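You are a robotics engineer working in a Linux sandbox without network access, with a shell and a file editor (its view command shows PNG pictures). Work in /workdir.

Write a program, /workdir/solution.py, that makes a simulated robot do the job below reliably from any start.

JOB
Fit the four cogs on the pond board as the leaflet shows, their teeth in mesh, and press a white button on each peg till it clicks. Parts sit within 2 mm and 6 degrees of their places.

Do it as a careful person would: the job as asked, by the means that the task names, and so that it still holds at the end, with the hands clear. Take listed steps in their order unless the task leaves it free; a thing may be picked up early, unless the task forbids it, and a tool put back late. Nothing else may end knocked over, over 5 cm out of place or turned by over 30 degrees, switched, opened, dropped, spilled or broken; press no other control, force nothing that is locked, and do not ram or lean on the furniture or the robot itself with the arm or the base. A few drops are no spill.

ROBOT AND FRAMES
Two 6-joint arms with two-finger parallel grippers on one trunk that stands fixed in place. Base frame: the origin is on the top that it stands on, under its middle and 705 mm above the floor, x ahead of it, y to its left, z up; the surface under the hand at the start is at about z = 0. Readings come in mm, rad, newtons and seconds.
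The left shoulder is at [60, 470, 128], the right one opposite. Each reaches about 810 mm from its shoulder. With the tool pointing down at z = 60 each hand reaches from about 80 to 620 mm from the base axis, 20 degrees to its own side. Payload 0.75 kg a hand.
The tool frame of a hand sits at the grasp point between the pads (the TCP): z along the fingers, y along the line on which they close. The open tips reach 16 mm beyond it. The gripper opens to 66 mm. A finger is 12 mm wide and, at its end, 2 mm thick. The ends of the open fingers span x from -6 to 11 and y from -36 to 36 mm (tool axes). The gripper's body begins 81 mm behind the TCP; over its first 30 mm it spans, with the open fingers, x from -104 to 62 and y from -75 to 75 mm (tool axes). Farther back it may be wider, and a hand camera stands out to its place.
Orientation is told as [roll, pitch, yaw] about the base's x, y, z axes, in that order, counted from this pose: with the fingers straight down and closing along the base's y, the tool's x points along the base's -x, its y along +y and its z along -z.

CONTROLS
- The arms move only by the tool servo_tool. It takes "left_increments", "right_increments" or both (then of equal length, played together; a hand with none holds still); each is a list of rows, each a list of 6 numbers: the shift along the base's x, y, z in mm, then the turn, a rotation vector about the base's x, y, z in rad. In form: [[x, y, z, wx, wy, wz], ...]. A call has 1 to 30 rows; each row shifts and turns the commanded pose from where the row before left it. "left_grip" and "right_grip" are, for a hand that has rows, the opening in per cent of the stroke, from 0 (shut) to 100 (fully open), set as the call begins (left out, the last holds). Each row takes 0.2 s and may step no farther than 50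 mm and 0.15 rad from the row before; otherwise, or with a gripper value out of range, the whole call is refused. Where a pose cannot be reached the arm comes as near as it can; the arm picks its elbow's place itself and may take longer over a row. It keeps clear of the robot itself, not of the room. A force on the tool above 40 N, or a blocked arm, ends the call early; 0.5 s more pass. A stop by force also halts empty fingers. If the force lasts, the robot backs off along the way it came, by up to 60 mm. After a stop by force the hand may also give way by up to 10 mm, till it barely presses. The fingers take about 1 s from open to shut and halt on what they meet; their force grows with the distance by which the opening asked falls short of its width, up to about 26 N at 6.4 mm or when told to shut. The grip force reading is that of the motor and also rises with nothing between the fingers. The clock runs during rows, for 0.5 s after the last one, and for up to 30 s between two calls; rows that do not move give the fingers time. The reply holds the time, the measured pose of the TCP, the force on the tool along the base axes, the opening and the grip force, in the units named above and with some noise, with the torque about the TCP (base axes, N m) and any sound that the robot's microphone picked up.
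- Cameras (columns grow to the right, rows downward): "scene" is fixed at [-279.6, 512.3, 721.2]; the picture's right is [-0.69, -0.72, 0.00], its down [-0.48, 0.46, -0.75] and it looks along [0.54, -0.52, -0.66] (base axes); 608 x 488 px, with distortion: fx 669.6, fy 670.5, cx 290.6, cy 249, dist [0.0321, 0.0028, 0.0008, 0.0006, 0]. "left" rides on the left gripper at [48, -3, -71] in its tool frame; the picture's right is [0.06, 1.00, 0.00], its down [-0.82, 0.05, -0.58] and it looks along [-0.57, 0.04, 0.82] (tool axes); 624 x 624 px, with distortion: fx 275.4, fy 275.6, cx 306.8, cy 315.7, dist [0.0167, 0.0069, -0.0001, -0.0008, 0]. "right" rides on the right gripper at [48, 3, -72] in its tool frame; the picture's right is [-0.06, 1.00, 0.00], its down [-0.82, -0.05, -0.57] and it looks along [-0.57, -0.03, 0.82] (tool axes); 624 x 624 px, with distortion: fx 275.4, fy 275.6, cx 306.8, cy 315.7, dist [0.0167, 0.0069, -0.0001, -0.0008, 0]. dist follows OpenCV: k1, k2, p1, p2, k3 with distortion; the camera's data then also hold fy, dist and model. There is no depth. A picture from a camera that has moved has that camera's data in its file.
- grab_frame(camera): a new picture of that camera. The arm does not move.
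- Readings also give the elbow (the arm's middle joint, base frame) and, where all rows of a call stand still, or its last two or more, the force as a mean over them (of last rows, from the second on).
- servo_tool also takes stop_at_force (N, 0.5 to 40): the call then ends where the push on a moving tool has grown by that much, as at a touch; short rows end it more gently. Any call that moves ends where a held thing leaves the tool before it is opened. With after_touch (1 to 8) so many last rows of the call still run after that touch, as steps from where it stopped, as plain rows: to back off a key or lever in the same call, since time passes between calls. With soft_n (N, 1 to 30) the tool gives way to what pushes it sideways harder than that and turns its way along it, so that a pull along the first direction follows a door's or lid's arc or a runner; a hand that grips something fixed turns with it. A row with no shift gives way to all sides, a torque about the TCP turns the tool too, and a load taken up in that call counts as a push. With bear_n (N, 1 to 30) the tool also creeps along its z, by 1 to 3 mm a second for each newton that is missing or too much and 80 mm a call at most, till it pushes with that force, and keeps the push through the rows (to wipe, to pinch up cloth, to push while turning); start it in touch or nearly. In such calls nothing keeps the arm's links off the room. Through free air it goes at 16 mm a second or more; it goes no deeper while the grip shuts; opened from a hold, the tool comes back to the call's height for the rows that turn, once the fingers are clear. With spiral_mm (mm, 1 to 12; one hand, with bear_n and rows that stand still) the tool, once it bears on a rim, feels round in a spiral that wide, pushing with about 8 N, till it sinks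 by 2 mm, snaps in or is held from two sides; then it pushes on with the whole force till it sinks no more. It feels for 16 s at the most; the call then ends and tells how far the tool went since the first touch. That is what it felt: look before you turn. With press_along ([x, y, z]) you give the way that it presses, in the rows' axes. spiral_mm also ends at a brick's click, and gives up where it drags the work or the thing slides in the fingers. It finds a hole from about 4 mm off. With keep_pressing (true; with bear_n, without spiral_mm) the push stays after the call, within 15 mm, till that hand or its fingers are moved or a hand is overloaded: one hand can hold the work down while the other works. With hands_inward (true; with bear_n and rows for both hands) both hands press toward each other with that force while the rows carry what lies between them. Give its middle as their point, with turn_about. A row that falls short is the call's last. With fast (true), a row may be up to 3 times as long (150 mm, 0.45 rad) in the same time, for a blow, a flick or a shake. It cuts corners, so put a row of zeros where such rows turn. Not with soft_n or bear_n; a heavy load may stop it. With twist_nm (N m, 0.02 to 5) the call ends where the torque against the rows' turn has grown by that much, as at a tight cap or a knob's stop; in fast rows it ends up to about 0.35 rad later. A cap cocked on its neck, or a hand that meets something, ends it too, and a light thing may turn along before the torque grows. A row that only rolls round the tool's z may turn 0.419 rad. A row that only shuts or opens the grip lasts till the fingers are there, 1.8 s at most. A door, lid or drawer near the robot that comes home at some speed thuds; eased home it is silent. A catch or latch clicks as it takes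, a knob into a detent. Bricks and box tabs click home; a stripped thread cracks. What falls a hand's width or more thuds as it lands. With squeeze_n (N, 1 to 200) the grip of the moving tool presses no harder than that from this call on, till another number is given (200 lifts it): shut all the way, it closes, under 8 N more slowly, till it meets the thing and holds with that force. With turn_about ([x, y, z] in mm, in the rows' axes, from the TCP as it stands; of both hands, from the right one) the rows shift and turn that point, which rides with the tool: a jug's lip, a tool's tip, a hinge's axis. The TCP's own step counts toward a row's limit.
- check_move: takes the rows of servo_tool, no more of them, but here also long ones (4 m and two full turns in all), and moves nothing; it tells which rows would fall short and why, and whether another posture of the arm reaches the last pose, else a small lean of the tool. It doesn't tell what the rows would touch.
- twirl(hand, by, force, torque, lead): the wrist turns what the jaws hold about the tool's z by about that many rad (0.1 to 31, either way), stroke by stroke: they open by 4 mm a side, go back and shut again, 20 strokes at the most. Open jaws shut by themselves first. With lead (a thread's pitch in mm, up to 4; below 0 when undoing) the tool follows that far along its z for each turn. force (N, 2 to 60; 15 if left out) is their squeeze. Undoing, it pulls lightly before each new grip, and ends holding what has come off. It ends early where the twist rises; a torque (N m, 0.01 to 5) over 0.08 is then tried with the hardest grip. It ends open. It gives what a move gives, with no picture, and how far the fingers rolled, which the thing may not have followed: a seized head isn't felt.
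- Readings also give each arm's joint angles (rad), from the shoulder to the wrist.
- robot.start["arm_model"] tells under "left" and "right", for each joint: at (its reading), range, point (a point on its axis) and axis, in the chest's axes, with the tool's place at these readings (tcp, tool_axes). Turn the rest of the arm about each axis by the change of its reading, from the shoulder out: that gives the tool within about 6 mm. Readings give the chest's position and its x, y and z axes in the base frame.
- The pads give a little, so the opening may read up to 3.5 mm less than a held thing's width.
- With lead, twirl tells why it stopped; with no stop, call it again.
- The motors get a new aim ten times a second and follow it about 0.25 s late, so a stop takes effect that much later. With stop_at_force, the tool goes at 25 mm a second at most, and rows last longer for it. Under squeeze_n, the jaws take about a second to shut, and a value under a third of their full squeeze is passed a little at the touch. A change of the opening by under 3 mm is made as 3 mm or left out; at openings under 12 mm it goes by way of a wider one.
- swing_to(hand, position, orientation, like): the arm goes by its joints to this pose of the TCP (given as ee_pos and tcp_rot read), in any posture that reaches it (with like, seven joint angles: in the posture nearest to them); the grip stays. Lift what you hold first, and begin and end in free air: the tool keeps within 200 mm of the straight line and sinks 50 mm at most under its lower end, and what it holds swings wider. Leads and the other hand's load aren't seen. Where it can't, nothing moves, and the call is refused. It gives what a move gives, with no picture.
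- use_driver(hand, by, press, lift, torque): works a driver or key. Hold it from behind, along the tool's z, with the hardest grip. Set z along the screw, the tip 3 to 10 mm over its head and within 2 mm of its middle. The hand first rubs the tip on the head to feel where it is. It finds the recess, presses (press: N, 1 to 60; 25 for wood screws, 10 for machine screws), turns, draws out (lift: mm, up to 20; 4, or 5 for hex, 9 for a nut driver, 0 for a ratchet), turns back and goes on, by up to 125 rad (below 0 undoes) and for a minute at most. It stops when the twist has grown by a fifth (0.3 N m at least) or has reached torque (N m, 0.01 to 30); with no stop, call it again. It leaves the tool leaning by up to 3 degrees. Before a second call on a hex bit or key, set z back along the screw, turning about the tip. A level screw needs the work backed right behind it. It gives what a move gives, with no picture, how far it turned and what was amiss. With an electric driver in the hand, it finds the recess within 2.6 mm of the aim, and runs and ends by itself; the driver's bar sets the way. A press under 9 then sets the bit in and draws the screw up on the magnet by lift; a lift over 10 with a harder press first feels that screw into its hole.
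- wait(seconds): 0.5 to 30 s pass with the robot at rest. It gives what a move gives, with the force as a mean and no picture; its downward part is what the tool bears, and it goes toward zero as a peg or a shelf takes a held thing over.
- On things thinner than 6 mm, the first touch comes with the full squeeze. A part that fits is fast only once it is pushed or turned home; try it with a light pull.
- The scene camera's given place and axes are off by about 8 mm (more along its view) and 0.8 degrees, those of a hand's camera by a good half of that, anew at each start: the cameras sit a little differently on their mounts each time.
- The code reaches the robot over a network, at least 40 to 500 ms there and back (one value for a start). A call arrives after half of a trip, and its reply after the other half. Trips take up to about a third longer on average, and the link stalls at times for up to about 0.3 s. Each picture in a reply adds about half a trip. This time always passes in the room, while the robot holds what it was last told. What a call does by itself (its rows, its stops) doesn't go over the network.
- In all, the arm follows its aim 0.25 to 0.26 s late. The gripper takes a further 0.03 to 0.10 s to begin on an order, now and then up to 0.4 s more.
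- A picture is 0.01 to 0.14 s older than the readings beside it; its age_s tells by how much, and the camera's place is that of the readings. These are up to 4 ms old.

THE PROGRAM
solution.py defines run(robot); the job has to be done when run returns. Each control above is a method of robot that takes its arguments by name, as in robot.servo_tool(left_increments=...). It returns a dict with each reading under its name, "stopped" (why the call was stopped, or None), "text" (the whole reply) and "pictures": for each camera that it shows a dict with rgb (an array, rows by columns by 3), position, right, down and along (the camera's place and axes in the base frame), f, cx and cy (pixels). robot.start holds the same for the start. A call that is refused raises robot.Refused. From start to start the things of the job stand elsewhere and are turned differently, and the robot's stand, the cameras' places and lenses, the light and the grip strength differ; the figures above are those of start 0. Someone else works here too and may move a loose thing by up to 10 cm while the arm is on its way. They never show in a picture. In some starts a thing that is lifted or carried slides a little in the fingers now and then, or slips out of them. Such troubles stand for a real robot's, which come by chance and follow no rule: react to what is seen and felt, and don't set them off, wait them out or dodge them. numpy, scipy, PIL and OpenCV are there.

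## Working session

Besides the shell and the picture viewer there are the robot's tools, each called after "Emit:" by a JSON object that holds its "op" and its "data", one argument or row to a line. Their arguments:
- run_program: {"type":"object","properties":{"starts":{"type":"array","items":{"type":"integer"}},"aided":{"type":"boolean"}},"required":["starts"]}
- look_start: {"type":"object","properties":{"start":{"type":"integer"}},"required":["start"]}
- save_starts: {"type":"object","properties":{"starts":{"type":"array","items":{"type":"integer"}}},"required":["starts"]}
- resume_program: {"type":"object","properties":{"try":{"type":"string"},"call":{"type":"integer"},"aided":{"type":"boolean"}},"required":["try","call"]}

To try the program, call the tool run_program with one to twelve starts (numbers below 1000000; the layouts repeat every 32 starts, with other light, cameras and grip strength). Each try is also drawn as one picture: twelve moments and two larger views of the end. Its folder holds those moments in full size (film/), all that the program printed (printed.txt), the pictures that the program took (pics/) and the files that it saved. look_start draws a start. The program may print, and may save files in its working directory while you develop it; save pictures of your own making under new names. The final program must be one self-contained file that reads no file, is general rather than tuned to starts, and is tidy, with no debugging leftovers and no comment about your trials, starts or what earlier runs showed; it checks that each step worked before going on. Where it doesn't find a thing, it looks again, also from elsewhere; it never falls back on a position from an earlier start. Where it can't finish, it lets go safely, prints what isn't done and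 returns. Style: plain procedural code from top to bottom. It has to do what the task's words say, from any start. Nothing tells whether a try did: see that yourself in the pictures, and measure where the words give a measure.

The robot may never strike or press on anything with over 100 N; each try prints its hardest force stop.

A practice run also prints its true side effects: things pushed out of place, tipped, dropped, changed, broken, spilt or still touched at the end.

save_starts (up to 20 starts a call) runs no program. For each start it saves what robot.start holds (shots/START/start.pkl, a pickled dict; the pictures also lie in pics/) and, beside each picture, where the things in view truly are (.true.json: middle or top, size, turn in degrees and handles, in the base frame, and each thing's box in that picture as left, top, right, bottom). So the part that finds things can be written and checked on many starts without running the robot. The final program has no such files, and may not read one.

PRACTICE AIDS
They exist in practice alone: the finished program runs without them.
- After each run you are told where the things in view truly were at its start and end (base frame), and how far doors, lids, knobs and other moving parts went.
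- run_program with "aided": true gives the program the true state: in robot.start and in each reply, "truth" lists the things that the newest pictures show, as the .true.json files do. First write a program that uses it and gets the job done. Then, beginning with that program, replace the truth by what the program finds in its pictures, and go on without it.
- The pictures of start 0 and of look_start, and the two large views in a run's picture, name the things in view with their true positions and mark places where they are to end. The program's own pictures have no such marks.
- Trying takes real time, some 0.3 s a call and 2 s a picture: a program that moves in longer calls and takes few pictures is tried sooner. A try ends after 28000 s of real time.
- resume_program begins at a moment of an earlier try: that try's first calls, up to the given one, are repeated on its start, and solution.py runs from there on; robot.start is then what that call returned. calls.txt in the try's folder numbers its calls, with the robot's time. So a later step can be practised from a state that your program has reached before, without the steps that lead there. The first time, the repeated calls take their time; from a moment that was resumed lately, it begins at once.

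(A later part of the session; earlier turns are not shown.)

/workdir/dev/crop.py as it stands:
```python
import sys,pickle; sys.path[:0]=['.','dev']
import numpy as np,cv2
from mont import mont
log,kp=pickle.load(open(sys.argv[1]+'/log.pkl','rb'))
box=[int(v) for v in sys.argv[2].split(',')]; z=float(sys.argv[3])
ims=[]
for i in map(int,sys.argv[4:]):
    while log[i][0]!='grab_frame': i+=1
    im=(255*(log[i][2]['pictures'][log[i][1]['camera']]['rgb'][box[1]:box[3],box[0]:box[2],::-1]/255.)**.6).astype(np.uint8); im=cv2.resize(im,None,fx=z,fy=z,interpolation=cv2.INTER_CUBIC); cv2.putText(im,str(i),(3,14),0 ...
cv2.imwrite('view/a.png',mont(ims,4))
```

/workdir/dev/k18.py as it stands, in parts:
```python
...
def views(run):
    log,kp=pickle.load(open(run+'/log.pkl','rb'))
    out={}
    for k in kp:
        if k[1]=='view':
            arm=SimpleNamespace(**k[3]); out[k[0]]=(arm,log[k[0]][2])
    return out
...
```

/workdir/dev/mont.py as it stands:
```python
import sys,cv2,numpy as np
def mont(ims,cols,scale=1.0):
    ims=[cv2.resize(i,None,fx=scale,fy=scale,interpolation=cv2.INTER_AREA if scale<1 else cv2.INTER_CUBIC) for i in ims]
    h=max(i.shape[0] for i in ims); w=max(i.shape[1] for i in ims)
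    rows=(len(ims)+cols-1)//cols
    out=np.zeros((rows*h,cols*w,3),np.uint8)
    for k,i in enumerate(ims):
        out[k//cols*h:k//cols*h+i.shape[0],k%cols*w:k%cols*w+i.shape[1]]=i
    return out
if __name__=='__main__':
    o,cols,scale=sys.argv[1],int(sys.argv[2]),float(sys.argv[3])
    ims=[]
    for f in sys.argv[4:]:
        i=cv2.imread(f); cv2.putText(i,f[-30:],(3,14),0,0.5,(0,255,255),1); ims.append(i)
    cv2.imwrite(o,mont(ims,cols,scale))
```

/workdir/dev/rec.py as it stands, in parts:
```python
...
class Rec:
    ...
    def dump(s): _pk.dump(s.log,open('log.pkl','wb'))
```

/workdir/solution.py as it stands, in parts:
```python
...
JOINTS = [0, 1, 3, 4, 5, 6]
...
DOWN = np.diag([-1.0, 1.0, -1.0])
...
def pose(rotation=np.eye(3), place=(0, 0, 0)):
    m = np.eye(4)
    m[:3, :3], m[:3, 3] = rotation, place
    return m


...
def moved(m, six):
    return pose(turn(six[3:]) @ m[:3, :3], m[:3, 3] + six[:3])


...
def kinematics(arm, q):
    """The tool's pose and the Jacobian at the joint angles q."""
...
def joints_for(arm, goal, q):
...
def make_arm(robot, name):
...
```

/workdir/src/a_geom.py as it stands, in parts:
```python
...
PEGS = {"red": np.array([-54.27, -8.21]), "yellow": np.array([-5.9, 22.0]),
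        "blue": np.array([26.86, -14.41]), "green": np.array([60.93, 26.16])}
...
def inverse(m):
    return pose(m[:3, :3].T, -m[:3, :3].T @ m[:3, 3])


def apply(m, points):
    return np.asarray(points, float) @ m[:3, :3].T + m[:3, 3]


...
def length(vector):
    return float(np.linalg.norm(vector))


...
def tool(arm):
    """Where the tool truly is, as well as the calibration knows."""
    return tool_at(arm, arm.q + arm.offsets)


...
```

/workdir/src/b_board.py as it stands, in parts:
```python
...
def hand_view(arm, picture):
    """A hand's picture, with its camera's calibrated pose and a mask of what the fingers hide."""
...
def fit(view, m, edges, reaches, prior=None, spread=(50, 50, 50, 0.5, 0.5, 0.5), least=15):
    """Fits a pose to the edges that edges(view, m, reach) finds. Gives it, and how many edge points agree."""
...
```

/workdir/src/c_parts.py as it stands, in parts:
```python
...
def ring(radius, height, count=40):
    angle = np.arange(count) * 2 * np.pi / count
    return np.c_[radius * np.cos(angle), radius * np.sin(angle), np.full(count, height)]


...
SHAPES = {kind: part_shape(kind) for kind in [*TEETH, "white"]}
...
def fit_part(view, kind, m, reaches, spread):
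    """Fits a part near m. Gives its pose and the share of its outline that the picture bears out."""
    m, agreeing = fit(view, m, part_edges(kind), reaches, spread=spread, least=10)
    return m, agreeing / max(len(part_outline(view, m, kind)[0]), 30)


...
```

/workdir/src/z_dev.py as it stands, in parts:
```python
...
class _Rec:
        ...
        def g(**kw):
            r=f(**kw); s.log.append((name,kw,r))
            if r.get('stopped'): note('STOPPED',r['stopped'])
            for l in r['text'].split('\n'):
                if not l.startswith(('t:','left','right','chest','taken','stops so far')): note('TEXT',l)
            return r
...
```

```bash
cd /workdir; for s in 1 24; do echo "## $s"; cat runs/012_start$s/printed.txt | sed 's/  */ /g' | grep -E "=====|TRIAL|PUSHED|END|plan|at grasp"; done; cat runs/012_start1/printed.txt | sed 's/  */ /g' | grep -E "align|down" | head -24
```

```text
## 1
[20] ===== right green 517.61
[23] plan [ 0. 0. 29.95]
[28] at grasp [0.46 0.59 0.38] [ 3.43 -0.65 19.39]
[46] TRIAL 0 0 BLOCKED held [ 3.14 0.09 18.67] truth 59.0 2 dF [ 7.1 11.3 10.5] end [0.9, -0.2, -0.7, 4.0]
[61] TRIAL 1 0 BLOCKED held [ 3.73 0.07 17.7 ] truth 59.0 9 dF [4.8 7.6 5. ] end [1.3, 0.6, 0.2, 4.3]
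[76] TRIAL -1 0 BLOCKED held [ 5.53 0.08 14.88] truth 55.0 10 dF [3.9 5.5 9. ] end [-0.3, -0.0, -1.1, 4.2]
[92] TRIAL 2 0 BLOCKED held [ 5.49 0.09 14.68] truth 57.0 22 dF [ 2.8 1.7 -2. ] end [-0.3, -0.1, 0.4, 4.1]
[107] TRIAL -2 0 BLOCKED held [ 6.94 -0.07 12.58] truth 57.0 18 dF [-3.3 -8.5 11.2] end [-0.1, -0.6, 1.8, 4.4]
[122] TRIAL 0 1.5 BLOCKED held [ 6.49 0.15 12.99] truth 57.0 19 dF [4.7 5.7 5.9] end [0.5, -0.5, 0.5, 4.1]
[137] TRIAL 0 -1.5 BLOCKED held [ 7.1 0.17 12.07] truth 57.0 20 dF [-0.7 2.6 7.4] end [-1.0, 1.2, 1.4, 4.4]
[152] TRIAL 3 0 BLOCKED held [ 7.16 0.01 11.74] truth 59.0 24 dF [-3.4 -7.3 0.7] end [0.5, -0.2, 3.3, 4.1]
[165] TRIAL -3 0 OK held [ 7. -0.03 11.51] truth 55.0 50 dF [3. 5.1 5.2] end [-1.8, -0.1, -5.7, 0.6]
[178] TRIAL 0 0 BLOCKED held [ 3.85 0. 18.03] truth 62.0 51 dF [-0.9 -1.4 6.1] end [0.5, -0.5, -5.5, 14.9]
[185] END 9.0 90
[205] ===== left red 438.68
[208] plan [ 0. 0. -29.54]
[215] at grasp [-0.13 1.03 -0.9 ] [ 2.82 -1.04 18.11]
[231] TRIAL 0 0 OK held [ 2.67 0.3 18.27] truth 56.0 1 dF [-0.5 -0.6 0.6] end [0.2, 0.3, -4.0, 0.2]
[243] TRIAL 1 0 BLOCKED held [ 2.78 0.26 18.04] truth 60.0 2 dF [0.1 0.8 1.6] end [0.5, 0.0, 0.6, 4.3]
[258] TRIAL -1 0 OK held [ 3.38 0.34 17.12] truth 54.0 4 dF [-1.5 3.2 1.9] end [0.6, 0.9, -4.1, 2.6]
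[274] TRIAL 2 0 BLOCKED held [ 3.37 0.35 17.16] truth 59.0 18 dF [ 3.1 -2.4 4.8] end [2.0, 0.3, -0.5, 4.6]
[289] TRIAL -2 0 BLOCKED held [ 5.61 0.29 13.49] truth 56.0 14 dF [-0.6 3. 5.3] end [-0.5, 0.7, -0.8, 4.6]
[304] TRIAL 0 1.5 BLOCKED held [ 4.93 0.37 13.28] truth 59.0 13 dF [ 1.7 -3.8 1.5] end [0.2, -0.7, 2.0, 4.2]
[322] TRIAL 0 -1.5 BLOCKED held [ 5.21 0.37 12.83] truth 57.0 23 dF [0.3 4.5 0.6] end [0.4, 2.1, -1.7, 4.0]
[337] TRIAL 3 0 BLOCKED held [ 5.05 0.3 11.07] truth 57.0 37 dF [ 0. -0.1 3.3] end [1.1, 0.3, 0.1, 4.5]
[352] TRIAL -3 0 OK held [ 3.97 0.08 12.79] truth 58.0 31 dF [-0.7 1.7 -0.3] end [-0.6, -0.9, -4.3, 0.1]
[368] TRIAL 0 0 BLOCKED held [ 5.07 -0.1 10.31] truth 57.0 35 dF [-0.1 1. 8.5] end [0.0, -0.5, -2.5, 3.9]
[375] END 27.0 90
[375] ===== left yellow 492.39
[378] plan [ 0. 0. -29.83]
[387] at grasp [ 0.1 0.16 -0.3 ] [ 3.06 -0.07 18.7 ]
[406] TRIAL 0 0 BLOCKED held [ 2.89 0.23 17.6 ] truth 59.0 0 dF [1.3 0.4 2.2] end [-1.1, 0.8, 0.1, 4.3]
[420] TRIAL 1 0 BLOCKED held [ 2.88 0.34 17.62] truth 60.0 2 dF [-4.3 6. 0.1] end [0.8, -0.1, 0.7, 3.8]
[437] TRIAL -1 0 BLOCKED held [ 3.43 0.28 16.88] truth 56.0 3 dF [-4.1 7.3 3.6] end [0.7, 0.1, -3.3, 4.4]
[452] TRIAL 2 0 BLOCKED held [ 3.46 0.29 16.79] truth 60.0 10 dF [-1.1 1.6 1.2] end [0.3, 0.3, 0.8, 4.3]
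[469] TRIAL -2 0 BLOCKED held [ 5.03 0.28 14.15] truth 55.0 10 dF [-5.5 11.1 7.2] end [0.4, 0.5, -1.5, 4.3]
[484] TRIAL 0 1.5 BLOCKED held [ 4.23 0.37 15.32] truth 59.0 7 dF [-3.1 2.5 1.4] end [-0.3, -0.7, 1.6, 4.6]
[499] TRIAL 0 -1.5 BLOCKED held [ 4.32 0.39 15.11] truth 60.0 11 dF [ 0.5 -0.7 2. ] end [0.8, 0.7, 1.8, 3.9]
[514] TRIAL 3 0 BLOCKED held [ 5.27 0.29 13.43] truth 59.0 17 dF [-0.8 2.8 0.4] end [0.9, 0.3, 2.7, 4.4]
[527] TRIAL -3 0 OK held [ 5.76 0.17 12.68] truth 57.0 30 dF [ 2.7 -3.4 -2.9] end [0.7, 0.2, -5.1, -6.8]
[542] TRIAL 0 0 OK held [ 2.55 0.34 18.8 ] truth 65.0 31 dF [-3.8 6.9 -0.2] end [0.7, -0.4, -3.8, 2.3]
[555] PUSHED False 57.0 29
[561] END 54.0 0
## 24
[18] ===== right green 613.15
[21] plan [ 0. -18. 30.48]
[26] at grasp [-1.12 0.44 -0.95] [ 4.42 -0.43 19.25]
[45] TRIAL 0 0 BLOCKED held [ 4.5 -0.07 17.81] truth 61.0 1 dF [ -4.5 -10. -2.7] end [0.1, -0.1, 1.2, 4.3]
[61] TRIAL 1 0 BLOCKED held [ 4.51 -0.06 17.83] truth 60.0 4 dF [-0.6 -3.2 6.4] end [0.5, -0.1, 0.5, 4.8]
[74] TRIAL -1 0 OK held [ 4.52 -0.08 18.02] truth 55.0 5 dF [ -8.4 -17.8 -7.1] end [0.3, 1.0, -4.6, -2.2]
[87] TRIAL 2 0 BLOCKED held [ 4.34 -0.14 18.31] truth 62.0 9 dF [-4.3 -9.9 2.4] end [-0.5, 0.8, 1.6, 19.1]
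[103] TRIAL -2 0 BLOCKED held [ 4.39 -0.1 18.06] truth 60.0 10 dF [ -6.4 -14.9 -7. ] end [2.1, 0.8, -0.5, 3.5]
[118] TRIAL 0 1.5 BLOCKED held [ 4.42 -0.05 17.61] truth 60.0 10 dF [-3.7 -6.2 0.4] end [0.8, 0.8, 0.4, 4.0]
[131] TRIAL 0 -1.5 BLOCKED held [ 4.39 0.02 17.72] truth 61.0 9 dF [ -7.7 -15.8 -2.4] end [2.9, 2.5, 0.4, 4.0]
[146] TRIAL 3 0 BLOCKED held [ 4.31 -0.07 17.72] truth 58.0 19 dF [ -6.3 -10.6 -1.4] end [0.3, 0.5, -2.3, 3.8]
[162] TRIAL -3 0 BLOCKED held [ 3.68 0.09 18.57] truth 63.0 20 dF [ -7.4 -12.9 -4.9] end [0.2, -0.5, 1.7, 5.1]
[175] TRIAL 0 0 BLOCKED held [ 3.77 -0.01 18.36] truth 62.0 19 dF [-3.1 -7.2 3.7] end [0.6, 0.8, 0.8, 22.8]
[182] END 27.0 162
[202] ===== left red 383.93
[46] align [[-0.4, -0.3, 3.2], [-0.6, -0.4, 2.8], [-0.9, -0.2, 1.0], [0.5, 0.4, -0.4], [-0.6, 0.0, -0.2], [-0.3, -0.4, -0.2]]
[46] down [[0.4, -0.3, -0.3, 1.4], [0.5, -0.1, -0.4, 2.8], [0.9, -0.2, -0.7, 4.0]]
[61] align [[-0.1, -0.5, 3.0], [-1.3, -0.5, 0.5], [-1.0, -0.0, 0.4], [-1.0, 0.1, 0.3], [-0.7, 0.2, 0.4], [-0.3, 0.3, 0.4]]
[61] down [[0.2, 0.3, 0.6, 1.7], [0.3, 0.3, 0.6, 3.2], [1.3, 0.6, 0.2, 4.3]]
[76] align [[-0.6, -0.9, 5.3], [1.0, 0.0, 4.5], [-0.4, 0.1, 2.3], [-0.4, -0.2, 0.7], [-0.3, -0.2, -0.6], [-0.4, -0.1, -0.8]]
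[76] down [[-0.4, -0.1, -0.9, 1.4], [-0.3, -0.0, -1.1, 2.7], [-0.3, -0.0, -1.1, 4.2]]
[92] align [[-2.4, -0.6, 2.8], [-0.6, 0.2, 2.5], [-0.5, 0.2, 2.5], [-0.5, 0.2, 2.4], [-0.3, 0.2, 2.3], [-0.1, 0.2, 2.2]]
[92] down [[1.0, 0.5, 1.6, 0.9], [0.8, 0.1, 1.2, 1.9], [-0.3, -0.1, 0.5, 2.7], [-0.3, -0.1, 0.4, 4.1]]
[107] align [[0.8, -0.3, 6.2], [1.2, -0.5, 2.3], [1.2, -0.5, 2.3], [1.2, -0.5, 2.3], [1.2, -0.4, 2.2], [-0.1, -0.6, 2.0]]
[107] down [[-0.1, -0.6, 1.9, 1.6], [-0.1, -0.6, 1.9, 3.0], [-0.1, -0.6, 1.8, 4.4]]
[122] align [[-0.2, -1.1, 3.0], [-0.3, -0.9, 1.6], [-0.3, -0.9, 1.6], [-0.3, -0.9, 1.5], [-0.3, -0.9, 1.5], [-0.1, -0.8, 1.4]]
[122] down [[0.2, -0.5, 0.9, 1.6], [0.2, -0.5, 0.9, 3.1], [0.5, -0.5, 0.5, 4.1]]
[137] align [[-1.2, 1.1, 5.4], [-0.1, 0.9, 3.8], [-0.2, 1.3, 2.6], [-1.0, 1.0, 1.7], [-1.0, 1.1, 1.6], [-1.0, 1.1, 1.5]]
[137] down [[-1.0, 1.1, 1.5, 1.5], [-1.0, 1.1, 1.5, 3.0], [-1.0, 1.2, 1.4, 4.4]]
[152] align [[-2.2, -1.1, 4.4], [0.3, 0.0, 4.2], [1.0, 0.3, 4.0], [1.0, 0.2, 3.9], [1.0, 0.2, 3.8], [1.0, 0.2, 3.7]]
[152] down [[0.5, -0.2, 3.4, 1.2], [0.5, -0.2, 3.4, 2.7], [0.5, -0.2, 3.3, 4.1]]
[165] align [[1.2, 0.1, 6.5], [1.3, 0.2, 6.5], [1.2, 0.1, 6.4], [1.0, 0.1, 6.2], [-1.9, 0.1, 0.2], [-2.0, -0.2, -4.8]]
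[165] down [[-1.8, -0.1, -5.7, 0.6]]
[178] align [[-0.4, -1.2, -2.1], [0.3, -0.8, -1.8], [0.2, 0.6, -2.2], [-2.4, -1.9, -2.9], [-0.7, -1.2, -2.8], [0.9, -0.6, -2.9]]
[178] down [[0.5, -0.5, -5.5, 14.9]]
[231] align [[0.4, -0.2, 4.8], [0.0, 0.0, 2.3], [-0.1, 0.2, 1.9]]
[231] down [[-0.3, 0.4, 0.5, 0.2], [-0.2, 0.5, -0.6, 0.6], [-0.0, 0.7, -3.0, -0.3], [0.2, 0.3, -4.0, 0.2]]
[243] align [[-1.0, 0.6, 3.9], [-0.7, 0.2, 2.3], [0.2, 0.0, 0.8]]
[243] down [[0.2, 0.0, 0.7, 1.4], [0.3, 0.1, 0.7, 2.9], [0.5, 0.0, 0.6, 4.3]]
```

```bash
cd /workdir && cat > dev/k22.py <<'E'
import sys,pickle; sys.path[:0]=['.','dev']
from solution import *
np.set_printoptions(precision=1,suppress=True,linewidth=200,formatter={'float':lambda v:f'{v:6.1f}'})
def joint_log(run):
    log,kp=pickle.load(open(run+'/log.pkl','rb'))
    st=log[0][2]; arms={h:make_arm(SimpleNamespace(start=st),h) for h in('left','right')}
    rd=lambda r,h:pose(Rotation.from_euler("xyz", r[h+"_tcp_rot"]).as_matrix() @ DOWN,r[h+"_ee_pos"])
    cmd={h:rd(st,h) for h in arms}; out=[]
    for i,(n,k,r) in enumerate(log):
        if n!='servo_tool': continue
        for h,a in arms.items():
            if h+'_increments' in k:
                for row in k[h+'_increments']: cmd[h]=moved(cmd[h],np.array(row))
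                if r['stopped']: cmd[h]=rd(r,h)
                q=joints_for(a,rd(r,h),np.array(r[h+'_joint angles'])[JOINTS]); qc=joints_for(a,cmd[h],q)
                out.append((i,h,q,qc,np.array(r[h+'_ee_pos']),np.array(r[h+'_ft_force']),kinematics(a,q)[1],np.array(r[h+'_ft_torque'])))
    return out
if __name__=='__main__':
    lo,hi=int(sys.argv[2]),int(sys.argv[3]); prev={}
    for i,h,q,qc,p,F,J,T in joint_log(sys.argv[1]):
        if lo<=i<=hi: print(i,'dcmd',1000*(qc-prev[h][1]),'dq',1000*(q-prev[h][0]),'lead',1000*(qc-q),'z',p[2],'Fz',F[2])
        prev[h]=q,qc
E
python3 dev/k22.py runs/012_start1 33 45; echo; python3 dev/k22.py runs/012_start1 221 242; echo;  python3 dev/k22.py runs/012_start24 31 44
```

```text
33 dcmd [ 142.2  670.1 -964.0    6.2  331.1 -387.7] dq [ 136.8  649.9 -956.3   17.2  322.0 -388.1] lead [   4.0   21.5  -23.5  -11.6   10.1    3.4] z 100.8 Fz -2.3
34 dcmd [   4.0  -45.5   75.9  -18.2  -71.5    8.1] dq [   5.2   -3.9   60.1  -19.2  -58.9    6.1] lead [   2.7  -20.1   -7.7  -10.6   -2.5    5.4] z 85.0 Fz 0.5
35 dcmd [  -5.3   44.1   19.1   11.3  -33.1   -8.5] dq [  -4.6   -1.2   28.6    8.6  -40.6   -6.0] lead [   2.0   25.2  -17.2   -7.9    5.0    2.9] z 77.2 Fz 3.6
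37 dcmd [   7.0    4.7    0.1   -0.0   -6.3   -0.0] dq [   2.0    6.0    0.6    3.4   -5.1   -4.7] lead [   7.0   23.9  -17.6  -11.3    3.7    7.6] z 73.9 Fz 3.1
38 dcmd [  -0.0    0.4    0.0   -0.0   -2.6    0.0] dq [   0.1   -0.2    1.7   -0.0   -1.5    0.1] lead [   7.0   24.5  -19.3  -11.3    2.6    7.5] z 73.5 Fz 3.1
39 dcmd [  -0.0    1.1    0.0   -0.0   -3.5    0.0] dq [   0.1    4.0   -1.0    1.2    0.9    0.8] lead [   6.9   21.6  -18.3  -12.5   -1.8    6.8] z 71.7 Fz 2.6
40 dcmd [  -5.0    0.0    0.0   -0.0   -4.1    0.1] dq [  -0.3    0.2    4.5   -0.1  -12.7   -0.3] lead [   2.2   21.4  -22.8  -12.5    6.9    7.2] z 70.3 Fz 7.3
41 dcmd [   0.0   -0.0   -0.0    0.0    5.4   -0.1] dq [   0.8   -1.0    1.1   -1.1    4.0    1.1] lead [   1.3   22.5  -23.9  -11.3    8.2    6.0] z 70.5 Fz -0.3
42 dcmd [  -0.6    0.0    0.0   -0.0   -5.1    0.1] dq [  -1.7    1.2   -2.2    1.9    2.2   -2.2] lead [   2.5   21.2  -21.7  -13.3    0.9    8.2] z 70.5 Fz 0.4
43 dcmd [  -0.0    2.8    0.1    0.0   -1.0    0.0] dq [  -0.4    1.9   -3.1   -0.5    0.3   -0.3] lead [   2.9   22.1  -18.5  -12.8   -0.4    8.6] z 70.4 Fz 2.1
44 dcmd [  -0.0    2.8    0.1    0.0   -1.0    0.0] dq [  -0.5   -0.0    0.4    1.8   -1.4   -0.9] lead [   3.4   25.0  -18.8  -14.6   -0.0    9.4] z 70.3 Fz 4.9
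45 dcmd [  -0.0    2.8    0.1    0.0   -1.0    0.0] dq [  -0.7   -0.9    2.7    0.8   -4.5   -0.9] lead [   4.1   28.7  -21.5  -15.3    3.5   10.3] z 70.0 Fz 10.9

221 dcmd [   0.6   11.8   54.0  -15.0  -65.7   -1.5] dq [   3.0   10.5   37.9  -13.3  -59.7   -4.8] lead [   0.6   16.2  -14.1   -2.5    9.5   -1.9] z 84.8 Fz 3.5
222 dcmd [  -6.3   12.9   15.0    8.1  -26.7    8.8] dq [  -5.3   16.8    9.7    8.5  -22.9    1.9] lead [  -0.4   12.3   -8.8   -2.9    5.7    5.0] z 74.7 Fz 2.8
224 dcmd [  -0.0    4.4    0.1    0.0   -1.3    0.0] dq [  -0.0    2.2    0.7   -0.4   -3.8    2.1] lead [  -0.4   14.5   -9.4   -2.4    8.2    2.8] z 73.5 Fz 4.2
225 dcmd [  -0.0    3.9    0.1    0.0    2.8   -0.0] dq [  -0.3    5.4    0.6    0.8   -0.6   -0.7] lead [  -0.1   13.1   -9.9   -3.2   11.7    3.5] z 71.0 Fz 2.2
226 dcmd [  -0.0    0.0    0.0   -0.0   -0.0   -0.0] dq [   0.3    0.1    1.2   -0.9   -0.9    0.6] lead [  -0.4   12.9  -11.1   -2.3   12.5    2.9] z 70.6 Fz 2.5
227 dcmd [  -0.0    3.3    0.1   -0.0   -8.5    0.0] dq [  -0.3    3.1   -0.2   -0.2    0.7   -0.3] lead [  -0.1   13.1  -10.8   -2.1    3.4    3.2] z 69.3 Fz 2.0
228 dcmd [  -0.0    3.3    0.1    0.0   -1.2    0.0] dq [  -0.2    1.6    1.4   -0.0   -3.0   -0.2] lead [   0.0   14.9  -12.2   -2.1    5.2    3.4] z 68.2 Fz 4.5
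229 dcmd [  -0.0    3.3    0.1    0.0   -1.2    0.0] dq [  -0.7    6.4   -1.4    0.3   -0.5   -0.9] lead [   0.7   11.8  -10.7   -2.4    4.5    4.3] z 65.8 Fz 2.2
230 dcmd [  -0.0    3.3    0.1    0.0   -1.2    0.0] dq [   0.9    1.3    1.5   -1.0   -4.5    1.3] lead [  -0.2   13.9  -12.1   -1.4    7.7    3.0] z 64.8 Fz 3.1
232 dcmd [  -0.2   -1.3    1.3   -1.0    4.7   -0.1] dq [   0.0    0.9   -0.3   -0.8    2.1    0.2] lead [  -0.4   11.7  -10.5   -1.6   10.4    2.7] z 64.5 Fz 1.5
233 dcmd [   0.0  -46.3  -30.7   -0.0   28.9   -0.1] dq [  -0.2  -10.1  -18.0   -0.0   28.1   -0.2] lead [  -0.3  -24.5  -23.2   -1.6   11.1    2.7] z 74.0 Fz -5.0
234 dcmd [   7.0  -23.4   -1.4   -9.2    9.0   -0.3] dq [   0.8  -23.3   -3.3   -3.4    7.5   -2.8] lead [   6.0  -24.6  -21.3   -7.4   12.6    5.2] z 85.1 Fz -5.6
235 dcmd [   2.4   43.8   35.3   -0.8  -30.0    2.7] dq [   2.4    3.4   21.2   -3.5  -20.3    1.6] lead [   5.9   15.7   -7.2   -4.7    2.9    6.2] z 77.7 Fz 3.4
237 dcmd [  -4.0   11.5    0.3   -0.0  -15.3    0.1] dq [  -0.4   10.9    1.7   -0.1  -12.6   -0.3] lead [   2.4   16.4   -8.6   -4.6    0.2    6.6] z 72.4 Fz 3.2
238 dcmd [  -0.0    2.0    0.1   -0.0   -5.7    0.0] dq [   0.5    3.1    0.9    0.0   -3.9    0.5] lead [   1.9   15.3   -9.4   -4.7   -1.7    6.1] z 70.8 Fz 2.7
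239 dcmd [  -0.4    0.0    0.0   -0.0   -3.5    0.0] dq [   0.0    3.0    0.6   -1.6   -6.1    0.7] lead [   1.5   12.3   -9.9   -3.1    0.9    5.4] z 69.3 Fz 8.6
240 dcmd [  -0.0    3.3    0.1    0.0   -1.2   -0.0] dq [   0.0    0.1    0.2   -0.0   -0.3    0.0] lead [   1.5   15.5  -10.0   -3.1    0.1    5.4] z 69.2 Fz 11.1
241 dcmd [  -0.0    3.3    0.1    0.0   -1.2   -0.0] dq [  -0.2    0.2   -0.3   -0.0    0.1   -0.2] lead [   1.6   18.6   -9.7   -3.0   -1.2    5.6] z 69.2 Fz 7.5
242 dcmd [  -0.0    3.3    0.1    0.0   -1.2   -0.0] dq [   0.4   -0.5    1.2   -1.1   -2.4    0.8] lead [   1.3   22.5  -10.8   -2.0   -0.0    4.8] z 69.1 Fz 10.2

31 dcmd [ -14.9  737.0 -1162.0  143.8  320.8 -673.8] dq [ -18.6  696.7 -1119.5  157.5  291.8 -677.4] lead [   2.7   40.5  -64.8  -11.9   32.5    5.7] z 101.2 Fz -3.0
32 dcmd [   8.5  -62.0   97.2  -20.8  -75.7   23.9] dq [   1.4   -5.9   70.0  -13.7  -62.0   15.6] lead [   9.8  -15.6  -37.6  -19.0   18.8   14.0] z 83.6 Fz 0.6
33 dcmd [   3.1   -6.7   29.6   -3.6  -33.4    8.3] dq [   3.5   -3.1   20.3   -4.9  -25.7    7.3] lead [   9.5  -19.3  -28.3  -17.8   11.1   15.0] z 79.7 Fz -0.3
35 dcmd [   2.2   41.5    4.8    0.4    5.7   -0.0] dq [   4.1   -2.0   13.6   -5.0    1.6    5.1] lead [   7.6   24.3  -37.1  -12.4   15.2    9.9] z 76.2 Fz -2.3
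36 dcmd [  -2.2    1.6    0.2   -0.1  -17.0    0.3] dq [  -0.0    1.4    3.1   -1.3  -22.4   -0.4] lead [   5.4   24.5  -40.0  -11.3   20.5   10.5] z 75.4 Fz 2.3
37 dcmd [   0.0   -0.1   -0.0    0.1    7.7   -0.1] dq [  -0.4   -0.4    4.1    1.3   -2.1   -0.3] lead [   5.8   24.9  -44.1  -12.5   30.4   10.7] z 74.3 Fz 5.6
38 dcmd [   0.1  -40.4   -4.8   -0.2    7.4   -0.2] dq [  -0.8   -0.8   -8.3    0.9   23.5    1.0] lead [   6.7  -14.7  -40.6  -13.6   14.4    9.5] z 76.5 Fz -3.1
39 dcmd [   2.8   36.4    4.2    0.1  -14.6    0.3] dq [   1.5   -0.0    6.4    0.2  -16.8    1.4] lead [   8.0   21.7  -42.7  -13.7   16.6    8.4] z 75.1 Fz 1.5
40 dcmd [  -3.4    0.4    0.1    0.0    0.8    0.0] dq [  -0.3   -0.6    1.6    0.9   -1.6   -0.5] lead [   4.9   22.8  -44.2  -14.5   18.9    8.9] z 75.0 Fz 0.4
41 dcmd [  -1.2    2.3    0.3    0.0   -0.1    0.0] dq [  -0.4    2.0   -1.3    0.5   -3.5   -0.7] lead [   4.2   23.0  -42.6  -15.0   22.3    9.6] z 74.4 Fz 3.1
42 dcmd [  -0.9    1.9    0.2    0.1    4.4   -0.1] dq [  -0.1   -1.5    5.1   -2.9    3.6   -0.5] lead [   3.4   26.4  -47.4  -12.1   23.1   10.0] z 73.4 Fz -1.5
43 dcmd [  -0.0    2.5    0.3   -0.1  -14.6    0.2] dq [  -1.4    2.0   -5.6    2.4   -8.1   -1.2] lead [   4.8   26.9  -41.5  -14.6   16.6   11.4] z 74.5 Fz 1.7
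44 dcmd [   4.9    1.5    0.1    0.1    9.6   -0.2] dq [   0.9   -0.3    0.8   -1.1    9.3   -0.1] lead [   8.8   28.7  -42.2  -13.4   17.0   11.3] z 74.0 Fz -2.3
```

```bash
cd /workdir && cat runs/011_start*/printed.txt | sed 's/  */ /g' | grep DROP | sed 's/held \[[^]]*\]//' | cut -c1-150; python3 dev/crop.py runs/012_start1 240,210,380,370 2.2 30 36 46 61 76 92 231 243 258 274 406 437
```

```text
[46] DROP 0 3 rel [-0.39 -0.1 0.29]  before [282.0, 95.0, 61.0] 0 after [283.0, 96.0, 54.0] 0 OK
[60] DROP 1 3 rel [ 0.86 -1.1 0.15]  before [283.0, 94.0, 60.0] 0 after [284.0, 96.0, 54.0] 0 OK
[76] DROP 1 0 rel [ 0.95 -0.23 1.77]  before [284.0, 95.0, 62.0] 0 after [283.0, 96.0, 54.0] 0 OK
[91] DROP 1 1 rel [0.71 1.59 0.71]  before [285.0, 97.0, 61.0] 0 after [284.0, 96.0, 54.0] 0 OK
[108] DROP 1 2 rel [-1.38 0.63 0.5 ]  before [283.0, 97.0, 61.0] 0 after [284.0, 95.0, 54.0] 0 OK
[123] DROP 1.6 3 rel [-0.8 -1.27 0.57]  before [282.0, 94.0, 61.0] 0 after [284.0, 96.0, 54.0] 0 OK
[139] DROP 1.6 0 rel [ 1.61 -0.32 1.41]  before [285.0, 95.0, 62.0] 0 after [284.0, 97.0, 54.0] 0 OK
[154] DROP 1.6 1 rel [-0.38 1.55 0.55]  before [284.0, 98.0, 61.0] 1 after [284.0, 97.0, 54.0] 0 OK
[171] DROP 1.6 2 rel [-1.49 0.61 0.32]  before [283.0, 98.0, 60.0] 0 after [284.0, 96.0, 54.0] 0 OK
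[185] DROP 2.2 3 rel [-0.26 -2.41 0.85]  before [282.0, 94.0, 61.0] 0 after [279.0, 94.0, 56.0] 42 FAIL
[215] DROP 2.2 0 rel [ 0.82 -0.48 -0.22]  before [314.0, 47.0, 60.0] 0 after [313.0, 48.0, 54.0] 0 OK
[229] DROP 2.2 1 rel [0.56 1.23 2.29]  before [314.0, 49.0, 62.0] 0 after [313.0, 48.0, 54.0] 0 OK
[245] DROP 2.2 2 rel [-3.24 -0.52 0.96]  before [310.0, 49.0, 61.0] 0 after [284.0, 97.0, 54.0] 0 OK
[44] DROP 0 3 rel [-0.61 -0.47 1.3 ]  before [316.0, 148.0, 62.0] 1 after [317.0, 149.0, 54.0] 0 OK
[59] DROP 1 3 rel [-0.07 -0.88 0.99]  before [317.0, 148.0, 61.0] 0 after [317.0, 149.0, 54.0] 0 OK
[73] DROP 1 0 rel [ 2.89 -0.22 3.14]  before [319.0, 147.0, 64.0] 1 after [357.0, 113.0, 27.0] 90 FAIL
[99] DROP 1 1 rel [-0.54 0.36 1.28]  before [317.0, 149.0, 62.0] 0 after [317.0, 149.0, 54.0] 0 OK
[116] DROP 1 2 rel [0.75 1.33 1.85]  before [318.0, 149.0, 63.0] 0 after [317.0, 149.0, 54.0] 0 OK
[134] DROP 1.6 3 rel [-1.37 -0.59 -0.43]  before [316.0, 148.0, 60.0] 0 after [317.0, 149.0, 54.0] 0 OK
[151] DROP 1.6 0 rel [2.16 0.23 1.67]  before [319.0, 147.0, 62.0] 0 after [349.0, 129.0, 27.0] 162 FAIL
[40] DROP 0 1 rel [-0.19 0.37 1.03]  before [326.0, 196.0, 62.0] 0 after [326.0, 196.0, 54.0] 0 OK
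[53] DROP 1 1 rel [0.04 1.42 0.65]  before [326.0, 197.0, 61.0] 0 after [326.0, 196.0, 54.0] 0 OK
[69] DROP 1 2 rel [ 0.07 -0.7 -0.11]  before [325.0, 195.0, 61.0] 1 after [326.0, 196.0, 54.0] 0 OK
[83] DROP 1 3 rel [-0.08 -1.09 -0.22]  before [325.0, 194.0, 61.0] 0 after [428.0, 317.0, 9.0] 90 FAIL
[107] DROP 1 0 rel [ 0.79 -0.01 0.47]  before [327.0, 194.0, 61.0] 0 after [327.0, 195.0, 54.0] 0 OK
[121] DROP 1.6 1 rel [0.15 1.17 1.07]  before [326.0, 196.0, 62.0] 0 after [326.0, 195.0, 54.0] 0 OK
[134] DROP 1.6 2 rel [-2.12 0.37 1.47]  before [324.0, 196.0, 62.0] 0 after [282.0, 231.0, 27.0] 90 FAIL
[45] DROP 0 0 rel [-0.28 0.03 1.46]  before [233.0, 75.0, 62.0] 0 after [233.0, 75.0, 54.0] 0 OK
[58] DROP 1 0 rel [ 0.63 1.19 -0.51]  before [234.0, 76.0, 60.0] 0 after [233.0, 76.0, 54.0] 0 OK
[73] DROP 1 1 rel [0.8 1.35 0.63]  before [234.0, 76.0, 61.0] 1 after [233.0, 76.0, 54.0] 0 OK
[85] DROP 1 2 rel [-0.99 0.3 1.17]  before [232.0, 76.0, 62.0] 0 after [233.0, 76.0, 54.0] 0 OK
[101] DROP 1 3 rel [ 0.14 -0.46 1.94]  before [233.0, 75.0, 62.0] 0 after [233.0, 76.0, 54.0] 0 OK
[117] DROP 1.6 0 rel [ 1.69 -0.37 1.29]  before [234.0, 75.0, 62.0] 1 after [234.0, 76.0, 54.0] 0 OK
[132] DROP 1.6 1 rel [-0.33 1.67 1.56]  before [234.0, 78.0, 62.0] 0 after [233.0, 76.0, 54.0] 0 OK
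[149] DROP 1.6 2 rel [-1.8 0.14 0.13]  before [232.0, 77.0, 60.0] 0 after [234.0, 76.0, 54.0] 0 OK
[162] DROP 1.6 3 rel [-0.47 -1.68 0.57]  before [232.0, 75.0, 61.0] 0 after [244.0, 206.0, 15.0] 0 FAIL
```

View /workdir/view/a.png

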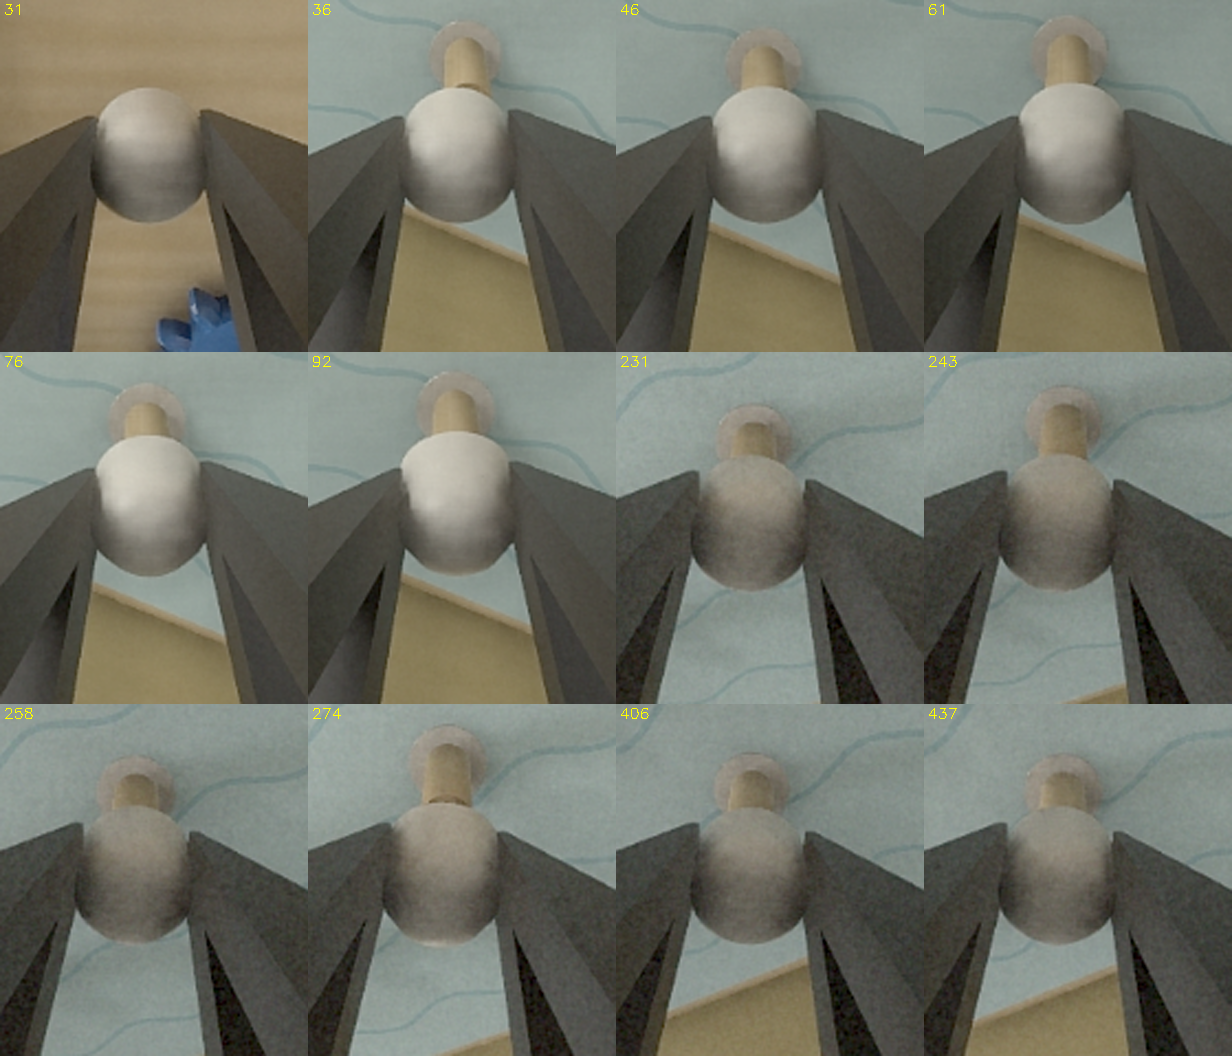

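```bash
cd /workdir && cat > dev/k23.py <<'E'
import sys,pickle,glob,os; sys.path[:0]=['.','dev']
from k18 import *
if not os.path.exists('dev/held.pkl'):
    D=[]
    for run in sorted(glob.glob('runs/01[012]_*')):
        for i,(arm,r) in views(run).items():
            if arm.board is None or 'truth' not in r: continue
            v=hand_view(arm,r['pictures'][arm.name])
            bs=[t for t in r['truth'] if 'button' in t['name'] and t['tilt']<=1]
            if not bs: continue
            b=min(bs,key=lambda t:length(np.array(t['centre'])-v.tool[:3,3]))
            if 15<arm.width<18.5 and length(b['centre']-v.tool[:3,3])<35:
                kind='held'; m=pose(np.eye(3),apply(v.tool,[3,0,18.5]))
            elif b['centre'][2] in (53,54) and length(b['centre']-v.tool[:3,3])<80 and arm.width>25:
                kind='peg'; m=min([arm.board@pose(place=[*p,26.5]) for p in PEGS.values()],key=lambda m:length(m[:3,3]-b['centre']))
            else: continue
            B,n=fit(v,arm.board,board_edges,(10,6,4,2,2),spread=(10,10,5,.001,.001,.1))
            if n<200: continue
            m,s=fit_part(v,'white',m,(8,6,4,2,2),(9,9,9,.003,.003,.003))
            if s<.7: continue
            v.rgb=None
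            D.append((run[5:],i,kind,arm,r['pictures'][arm.name],m,B,b))
    pickle.dump(D,open('dev/held.pkl','wb'))
D=pickle.load(open('dev/held.pkl','rb')); print(len(D))
V=[hand_view(d[3],d[4]) for d in D]
def ev(prof):
    S.SHAPES['white']=[np.vstack([ring(r,z) for r,z in prof])]
    G={}
    for (run,i,kind,arm,pic,m,B,b),v in zip(D,V):
        m,s=fit_part(v,'white',m,(3,2,2),(9,9,9,.003,.003,.003))
        rel=(inverse(B)@m)[:3,3]; ray=v.camera[:3,3]-m[:3,3]; ang=np.degrees(np.arccos(ray[2]/length(ray)))
        G.setdefault((kind,int(ang//10)*10),[]).append((run,rel[2]-(b['centre'][2]-27),s,B[2,3]))
    print(prof)
    for k in sorted(G):
        a=np.array([g[1:] for g in G[k]]); runs=sorted({g[0] for g in G[k]})
        print('  ',k,len(a),'bias %.2f sd %.2f share %.2f boardz %.2f+-%.2f'%(a[:,0].mean(),a[:,0].std(),a[:,1].mean(),a[:,2].mean(),a[:,2].std()),[round(np.mean([g[1] for g in G[k] if g[0]==r]),1).item() for r in runs])
if __name__=='__main__':
  for p in sys.argv[1:]: ev(eval(p))
E
time python3 dev/k23.py "[(9.05,0),(9.05,12.2),(7.3,14.5),(4.9,16.5),(1.5,18)]" "[(9.05,0),(9.05,12.2),(8.6,13.5),(7.3,14.7),(4.9,16.5),(1.5,18)]" "[(9.2,0),(9.2,12.2),(7.3,14.5),(4.9,16.5),(1.5,18)]"
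```

```text
255
[(9.05, 0), (9.05, 12.2), (7.3, 14.5), (4.9, 16.5), (1.5, 18)]
   ('held', 20) 161 bias 1.47 sd 0.43 share 0.95 boardz 18.29+-0.35 [1.5, 1.4, 1.5, 1.5, 1.7, 1.3, 1.2, 1.4, 1.6]
   ('held', 30) 16 bias 2.08 sd 0.33 share 0.95 boardz 18.27+-0.34 [1.9, 2.2]
   ('held', 40) 3 bias 1.60 sd 0.06 share 0.83 boardz 17.98+-0.05 [1.6]
   ('peg', 10) 38 bias 1.33 sd 0.29 share 0.98 boardz 18.23+-0.29 [1.4, 1.6, 1.2, 1.2, 1.6, 1.6]
   ('peg', 20) 37 bias 1.40 sd 0.34 share 0.90 boardz 18.24+-0.33 [1.8, 1.7, 1.4, 1.3, 1.3, 1.2, 0.9, 1.9]
[(9.05, 0), (9.05, 12.2), (8.6, 13.5), (7.3, 14.7), (4.9, 16.5), (1.5, 18)]
   ('held', 20) 161 bias 0.20 sd 0.40 share 0.95 boardz 18.29+-0.35 [0.1, 0.2, 0.4, 0.1, 0.3, 0.1, 0.1, 0.2, 0.2]
   ('held', 30) 16 bias 0.96 sd 0.51 share 0.87 boardz 18.27+-0.34 [0.4, 1.2]
   ('held', 40) 3 bias 0.86 sd 0.12 share 0.93 boardz 17.98+-0.05 [0.9]
   ('peg', 10) 38 bias 1.14 sd 0.28 share 0.98 boardz 18.23+-0.29 [1.2, 1.4, 1.1, 0.9, 1.4, 1.3]
   ('peg', 20) 37 bias 0.78 sd 0.33 share 0.90 boardz 18.24+-0.33 [1.4, 1.2, 1.0, 0.9, 0.5, 0.8, 0.6, 1.0]
[(9.2, 0), (9.2, 12.2), (7.3, 14.5), (4.9, 16.5), (1.5, 18)]
   ('held', 20) 161 bias 0.42 sd 0.45 share 0.95 boardz 18.29+-0.35 [0.4, 0.4, 0.4, 0.5, 0.7, 0.3, 0.1, 0.4, 0.5]
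   ('held', 30) 16 bias 1.50 sd 0.47 share 0.92 boardz 18.27+-0.34 [1.0, 1.7]
   ('held', 40) 3 bias 1.32 sd 0.12 share 0.83 boardz 17.98+-0.05 [1.3]
   ('peg', 10) 38 bias -0.45 sd 0.35 share 0.98 boardz 18.23+-0.29 [-0.4, -0.2, -0.7, -0.6, 0.3, -0.0]
   ('peg', 20) 37 bias 0.06 sd 0.39 share 0.90 boardz 18.24+-0.33 [0.0, 0.2, -0.3, -0.4, 0.0, -0.0, -0.4, 0.7]
real	0m20.820s
user	0m18.693s
sys	0m2.294s
```

```bash
cd /workdir && python3 dev/k23.py "[(9.15,0),(9.15,12.4),(7.5,14.8),(4.9,16.7),(1.5,18)]" "[(9.15,0),(9.15,12.3),(8.5,13.6),(7.4,14.9),(4.9,16.8),(1.5,18)]" "[(9.15,0),(9.15,12.5),(7.5,15),(4.9,16.8),(1.5,18)]" "[(9.15,0),(9.15,12.4),(8.2,14.1),(4.9,16.8),(1.5,18)]"
```

```text
255
[(9.15, 0), (9.15, 12.4), (7.5, 14.8), (4.9, 16.7), (1.5, 18)]
   ('held', 20) 161 bias 0.28 sd 0.43 share 0.95 boardz 18.29+-0.35 [0.3, 0.3, 0.3, 0.1, 0.5, 0.2, 0.0, 0.3, 0.4]
   ('held', 30) 16 bias 0.64 sd 0.32 share 0.96 boardz 18.27+-0.34 [0.5, 0.7]
   ('held', 40) 3 bias 0.22 sd 0.09 share 0.94 boardz 17.98+-0.05 [0.2]
   ('peg', 10) 38 bias -0.20 sd 0.33 share 0.98 boardz 18.23+-0.29 [-0.2, 0.0, -0.4, -0.3, 0.4, 0.2]
   ('peg', 20) 37 bias 0.16 sd 0.35 share 0.91 boardz 18.24+-0.33 [0.2, 0.3, -0.1, -0.2, 0.1, 0.1, -0.3, 0.7]
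[(9.15, 0), (9.15, 12.3), (8.5, 13.6), (7.4, 14.9), (4.9, 16.8), (1.5, 18)]
   ('held', 20) 161 bias -0.03 sd 0.40 share 0.96 boardz 18.29+-0.35 [-0.1, 0.0, 0.1, -0.2, 0.1, -0.1, -0.1, -0.1, 0.0]
   ('held', 30) 16 bias 0.51 sd 0.39 share 0.95 boardz 18.27+-0.34 [0.2, 0.7]
   ('held', 40) 3 bias 0.20 sd 0.13 share 0.92 boardz 17.98+-0.05 [0.2]
   ('peg', 10) 38 bias -0.03 sd 0.33 share 0.98 boardz 18.23+-0.29 [-0.0, 0.2, -0.2, -0.2, 0.6, 0.4]
   ('peg', 20) 37 bias 0.12 sd 0.30 share 0.91 boardz 18.24+-0.33 [0.4, 0.4, 0.1, 0.0, -0.0, 0.0, -0.2, 0.5]
[(9.15, 0), (9.15, 12.5), (7.5, 15), (4.9, 16.8), (1.5, 18)]
   ('held', 20) 161 bias -0.02 sd 0.41 share 0.95 boardz 18.29+-0.35 [-0.1, 0.0, 0.1, -0.2, 0.1, -0.0, -0.2, -0.1, 0.1]
   ('held', 30) 16 bias 0.23 sd 0.30 share 0.96 boardz 18.27+-0.34 [0.1, 0.3]
   ('held', 40) 3 bias -0.25 sd 0.08 share 0.95 boardz 17.98+-0.05 [-0.2]
   ('peg', 10) 38 bias -0.37 sd 0.33 share 0.98 boardz 18.23+-0.29 [-0.4, -0.1, -0.5, -0.5, 0.3, 0.0]
   ('peg', 20) 37 bias -0.02 sd 0.34 share 0.91 boardz 18.24+-0.33 [0.0, 0.2, -0.2, -0.3, -0.1, -0.1, -0.5, 0.5]
[(9.15, 0), (9.15, 12.4), (8.2, 14.1), (4.9, 16.8), (1.5, 18)]
   ('held', 20) 161 bias -0.12 sd 0.40 share 0.96 boardz 18.29+-0.35 [-0.2, -0.1, 0.1, -0.3, 0.0, -0.2, -0.1, -0.2, -0.1]
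   ('held', 30) 16 bias 0.38 sd 0.40 share 0.92 boardz 18.27+-0.34 [0.0, 0.5]
   ('held', 40) 3 bias 0.21 sd 0.11 share 0.91 boardz 17.98+-0.05 [0.2]
   ('peg', 10) 38 bias -0.20 sd 0.33 share 0.98 boardz 18.23+-0.29 [-0.2, 0.0, -0.4, -0.3, 0.4, 0.2]
   ('peg', 20) 37 bias 0.02 sd 0.30 share 0.91 boardz 18.24+-0.33 [0.2, 0.3, -0.1, -0.2, -0.1, -0.0, -0.3, 0.5]
```

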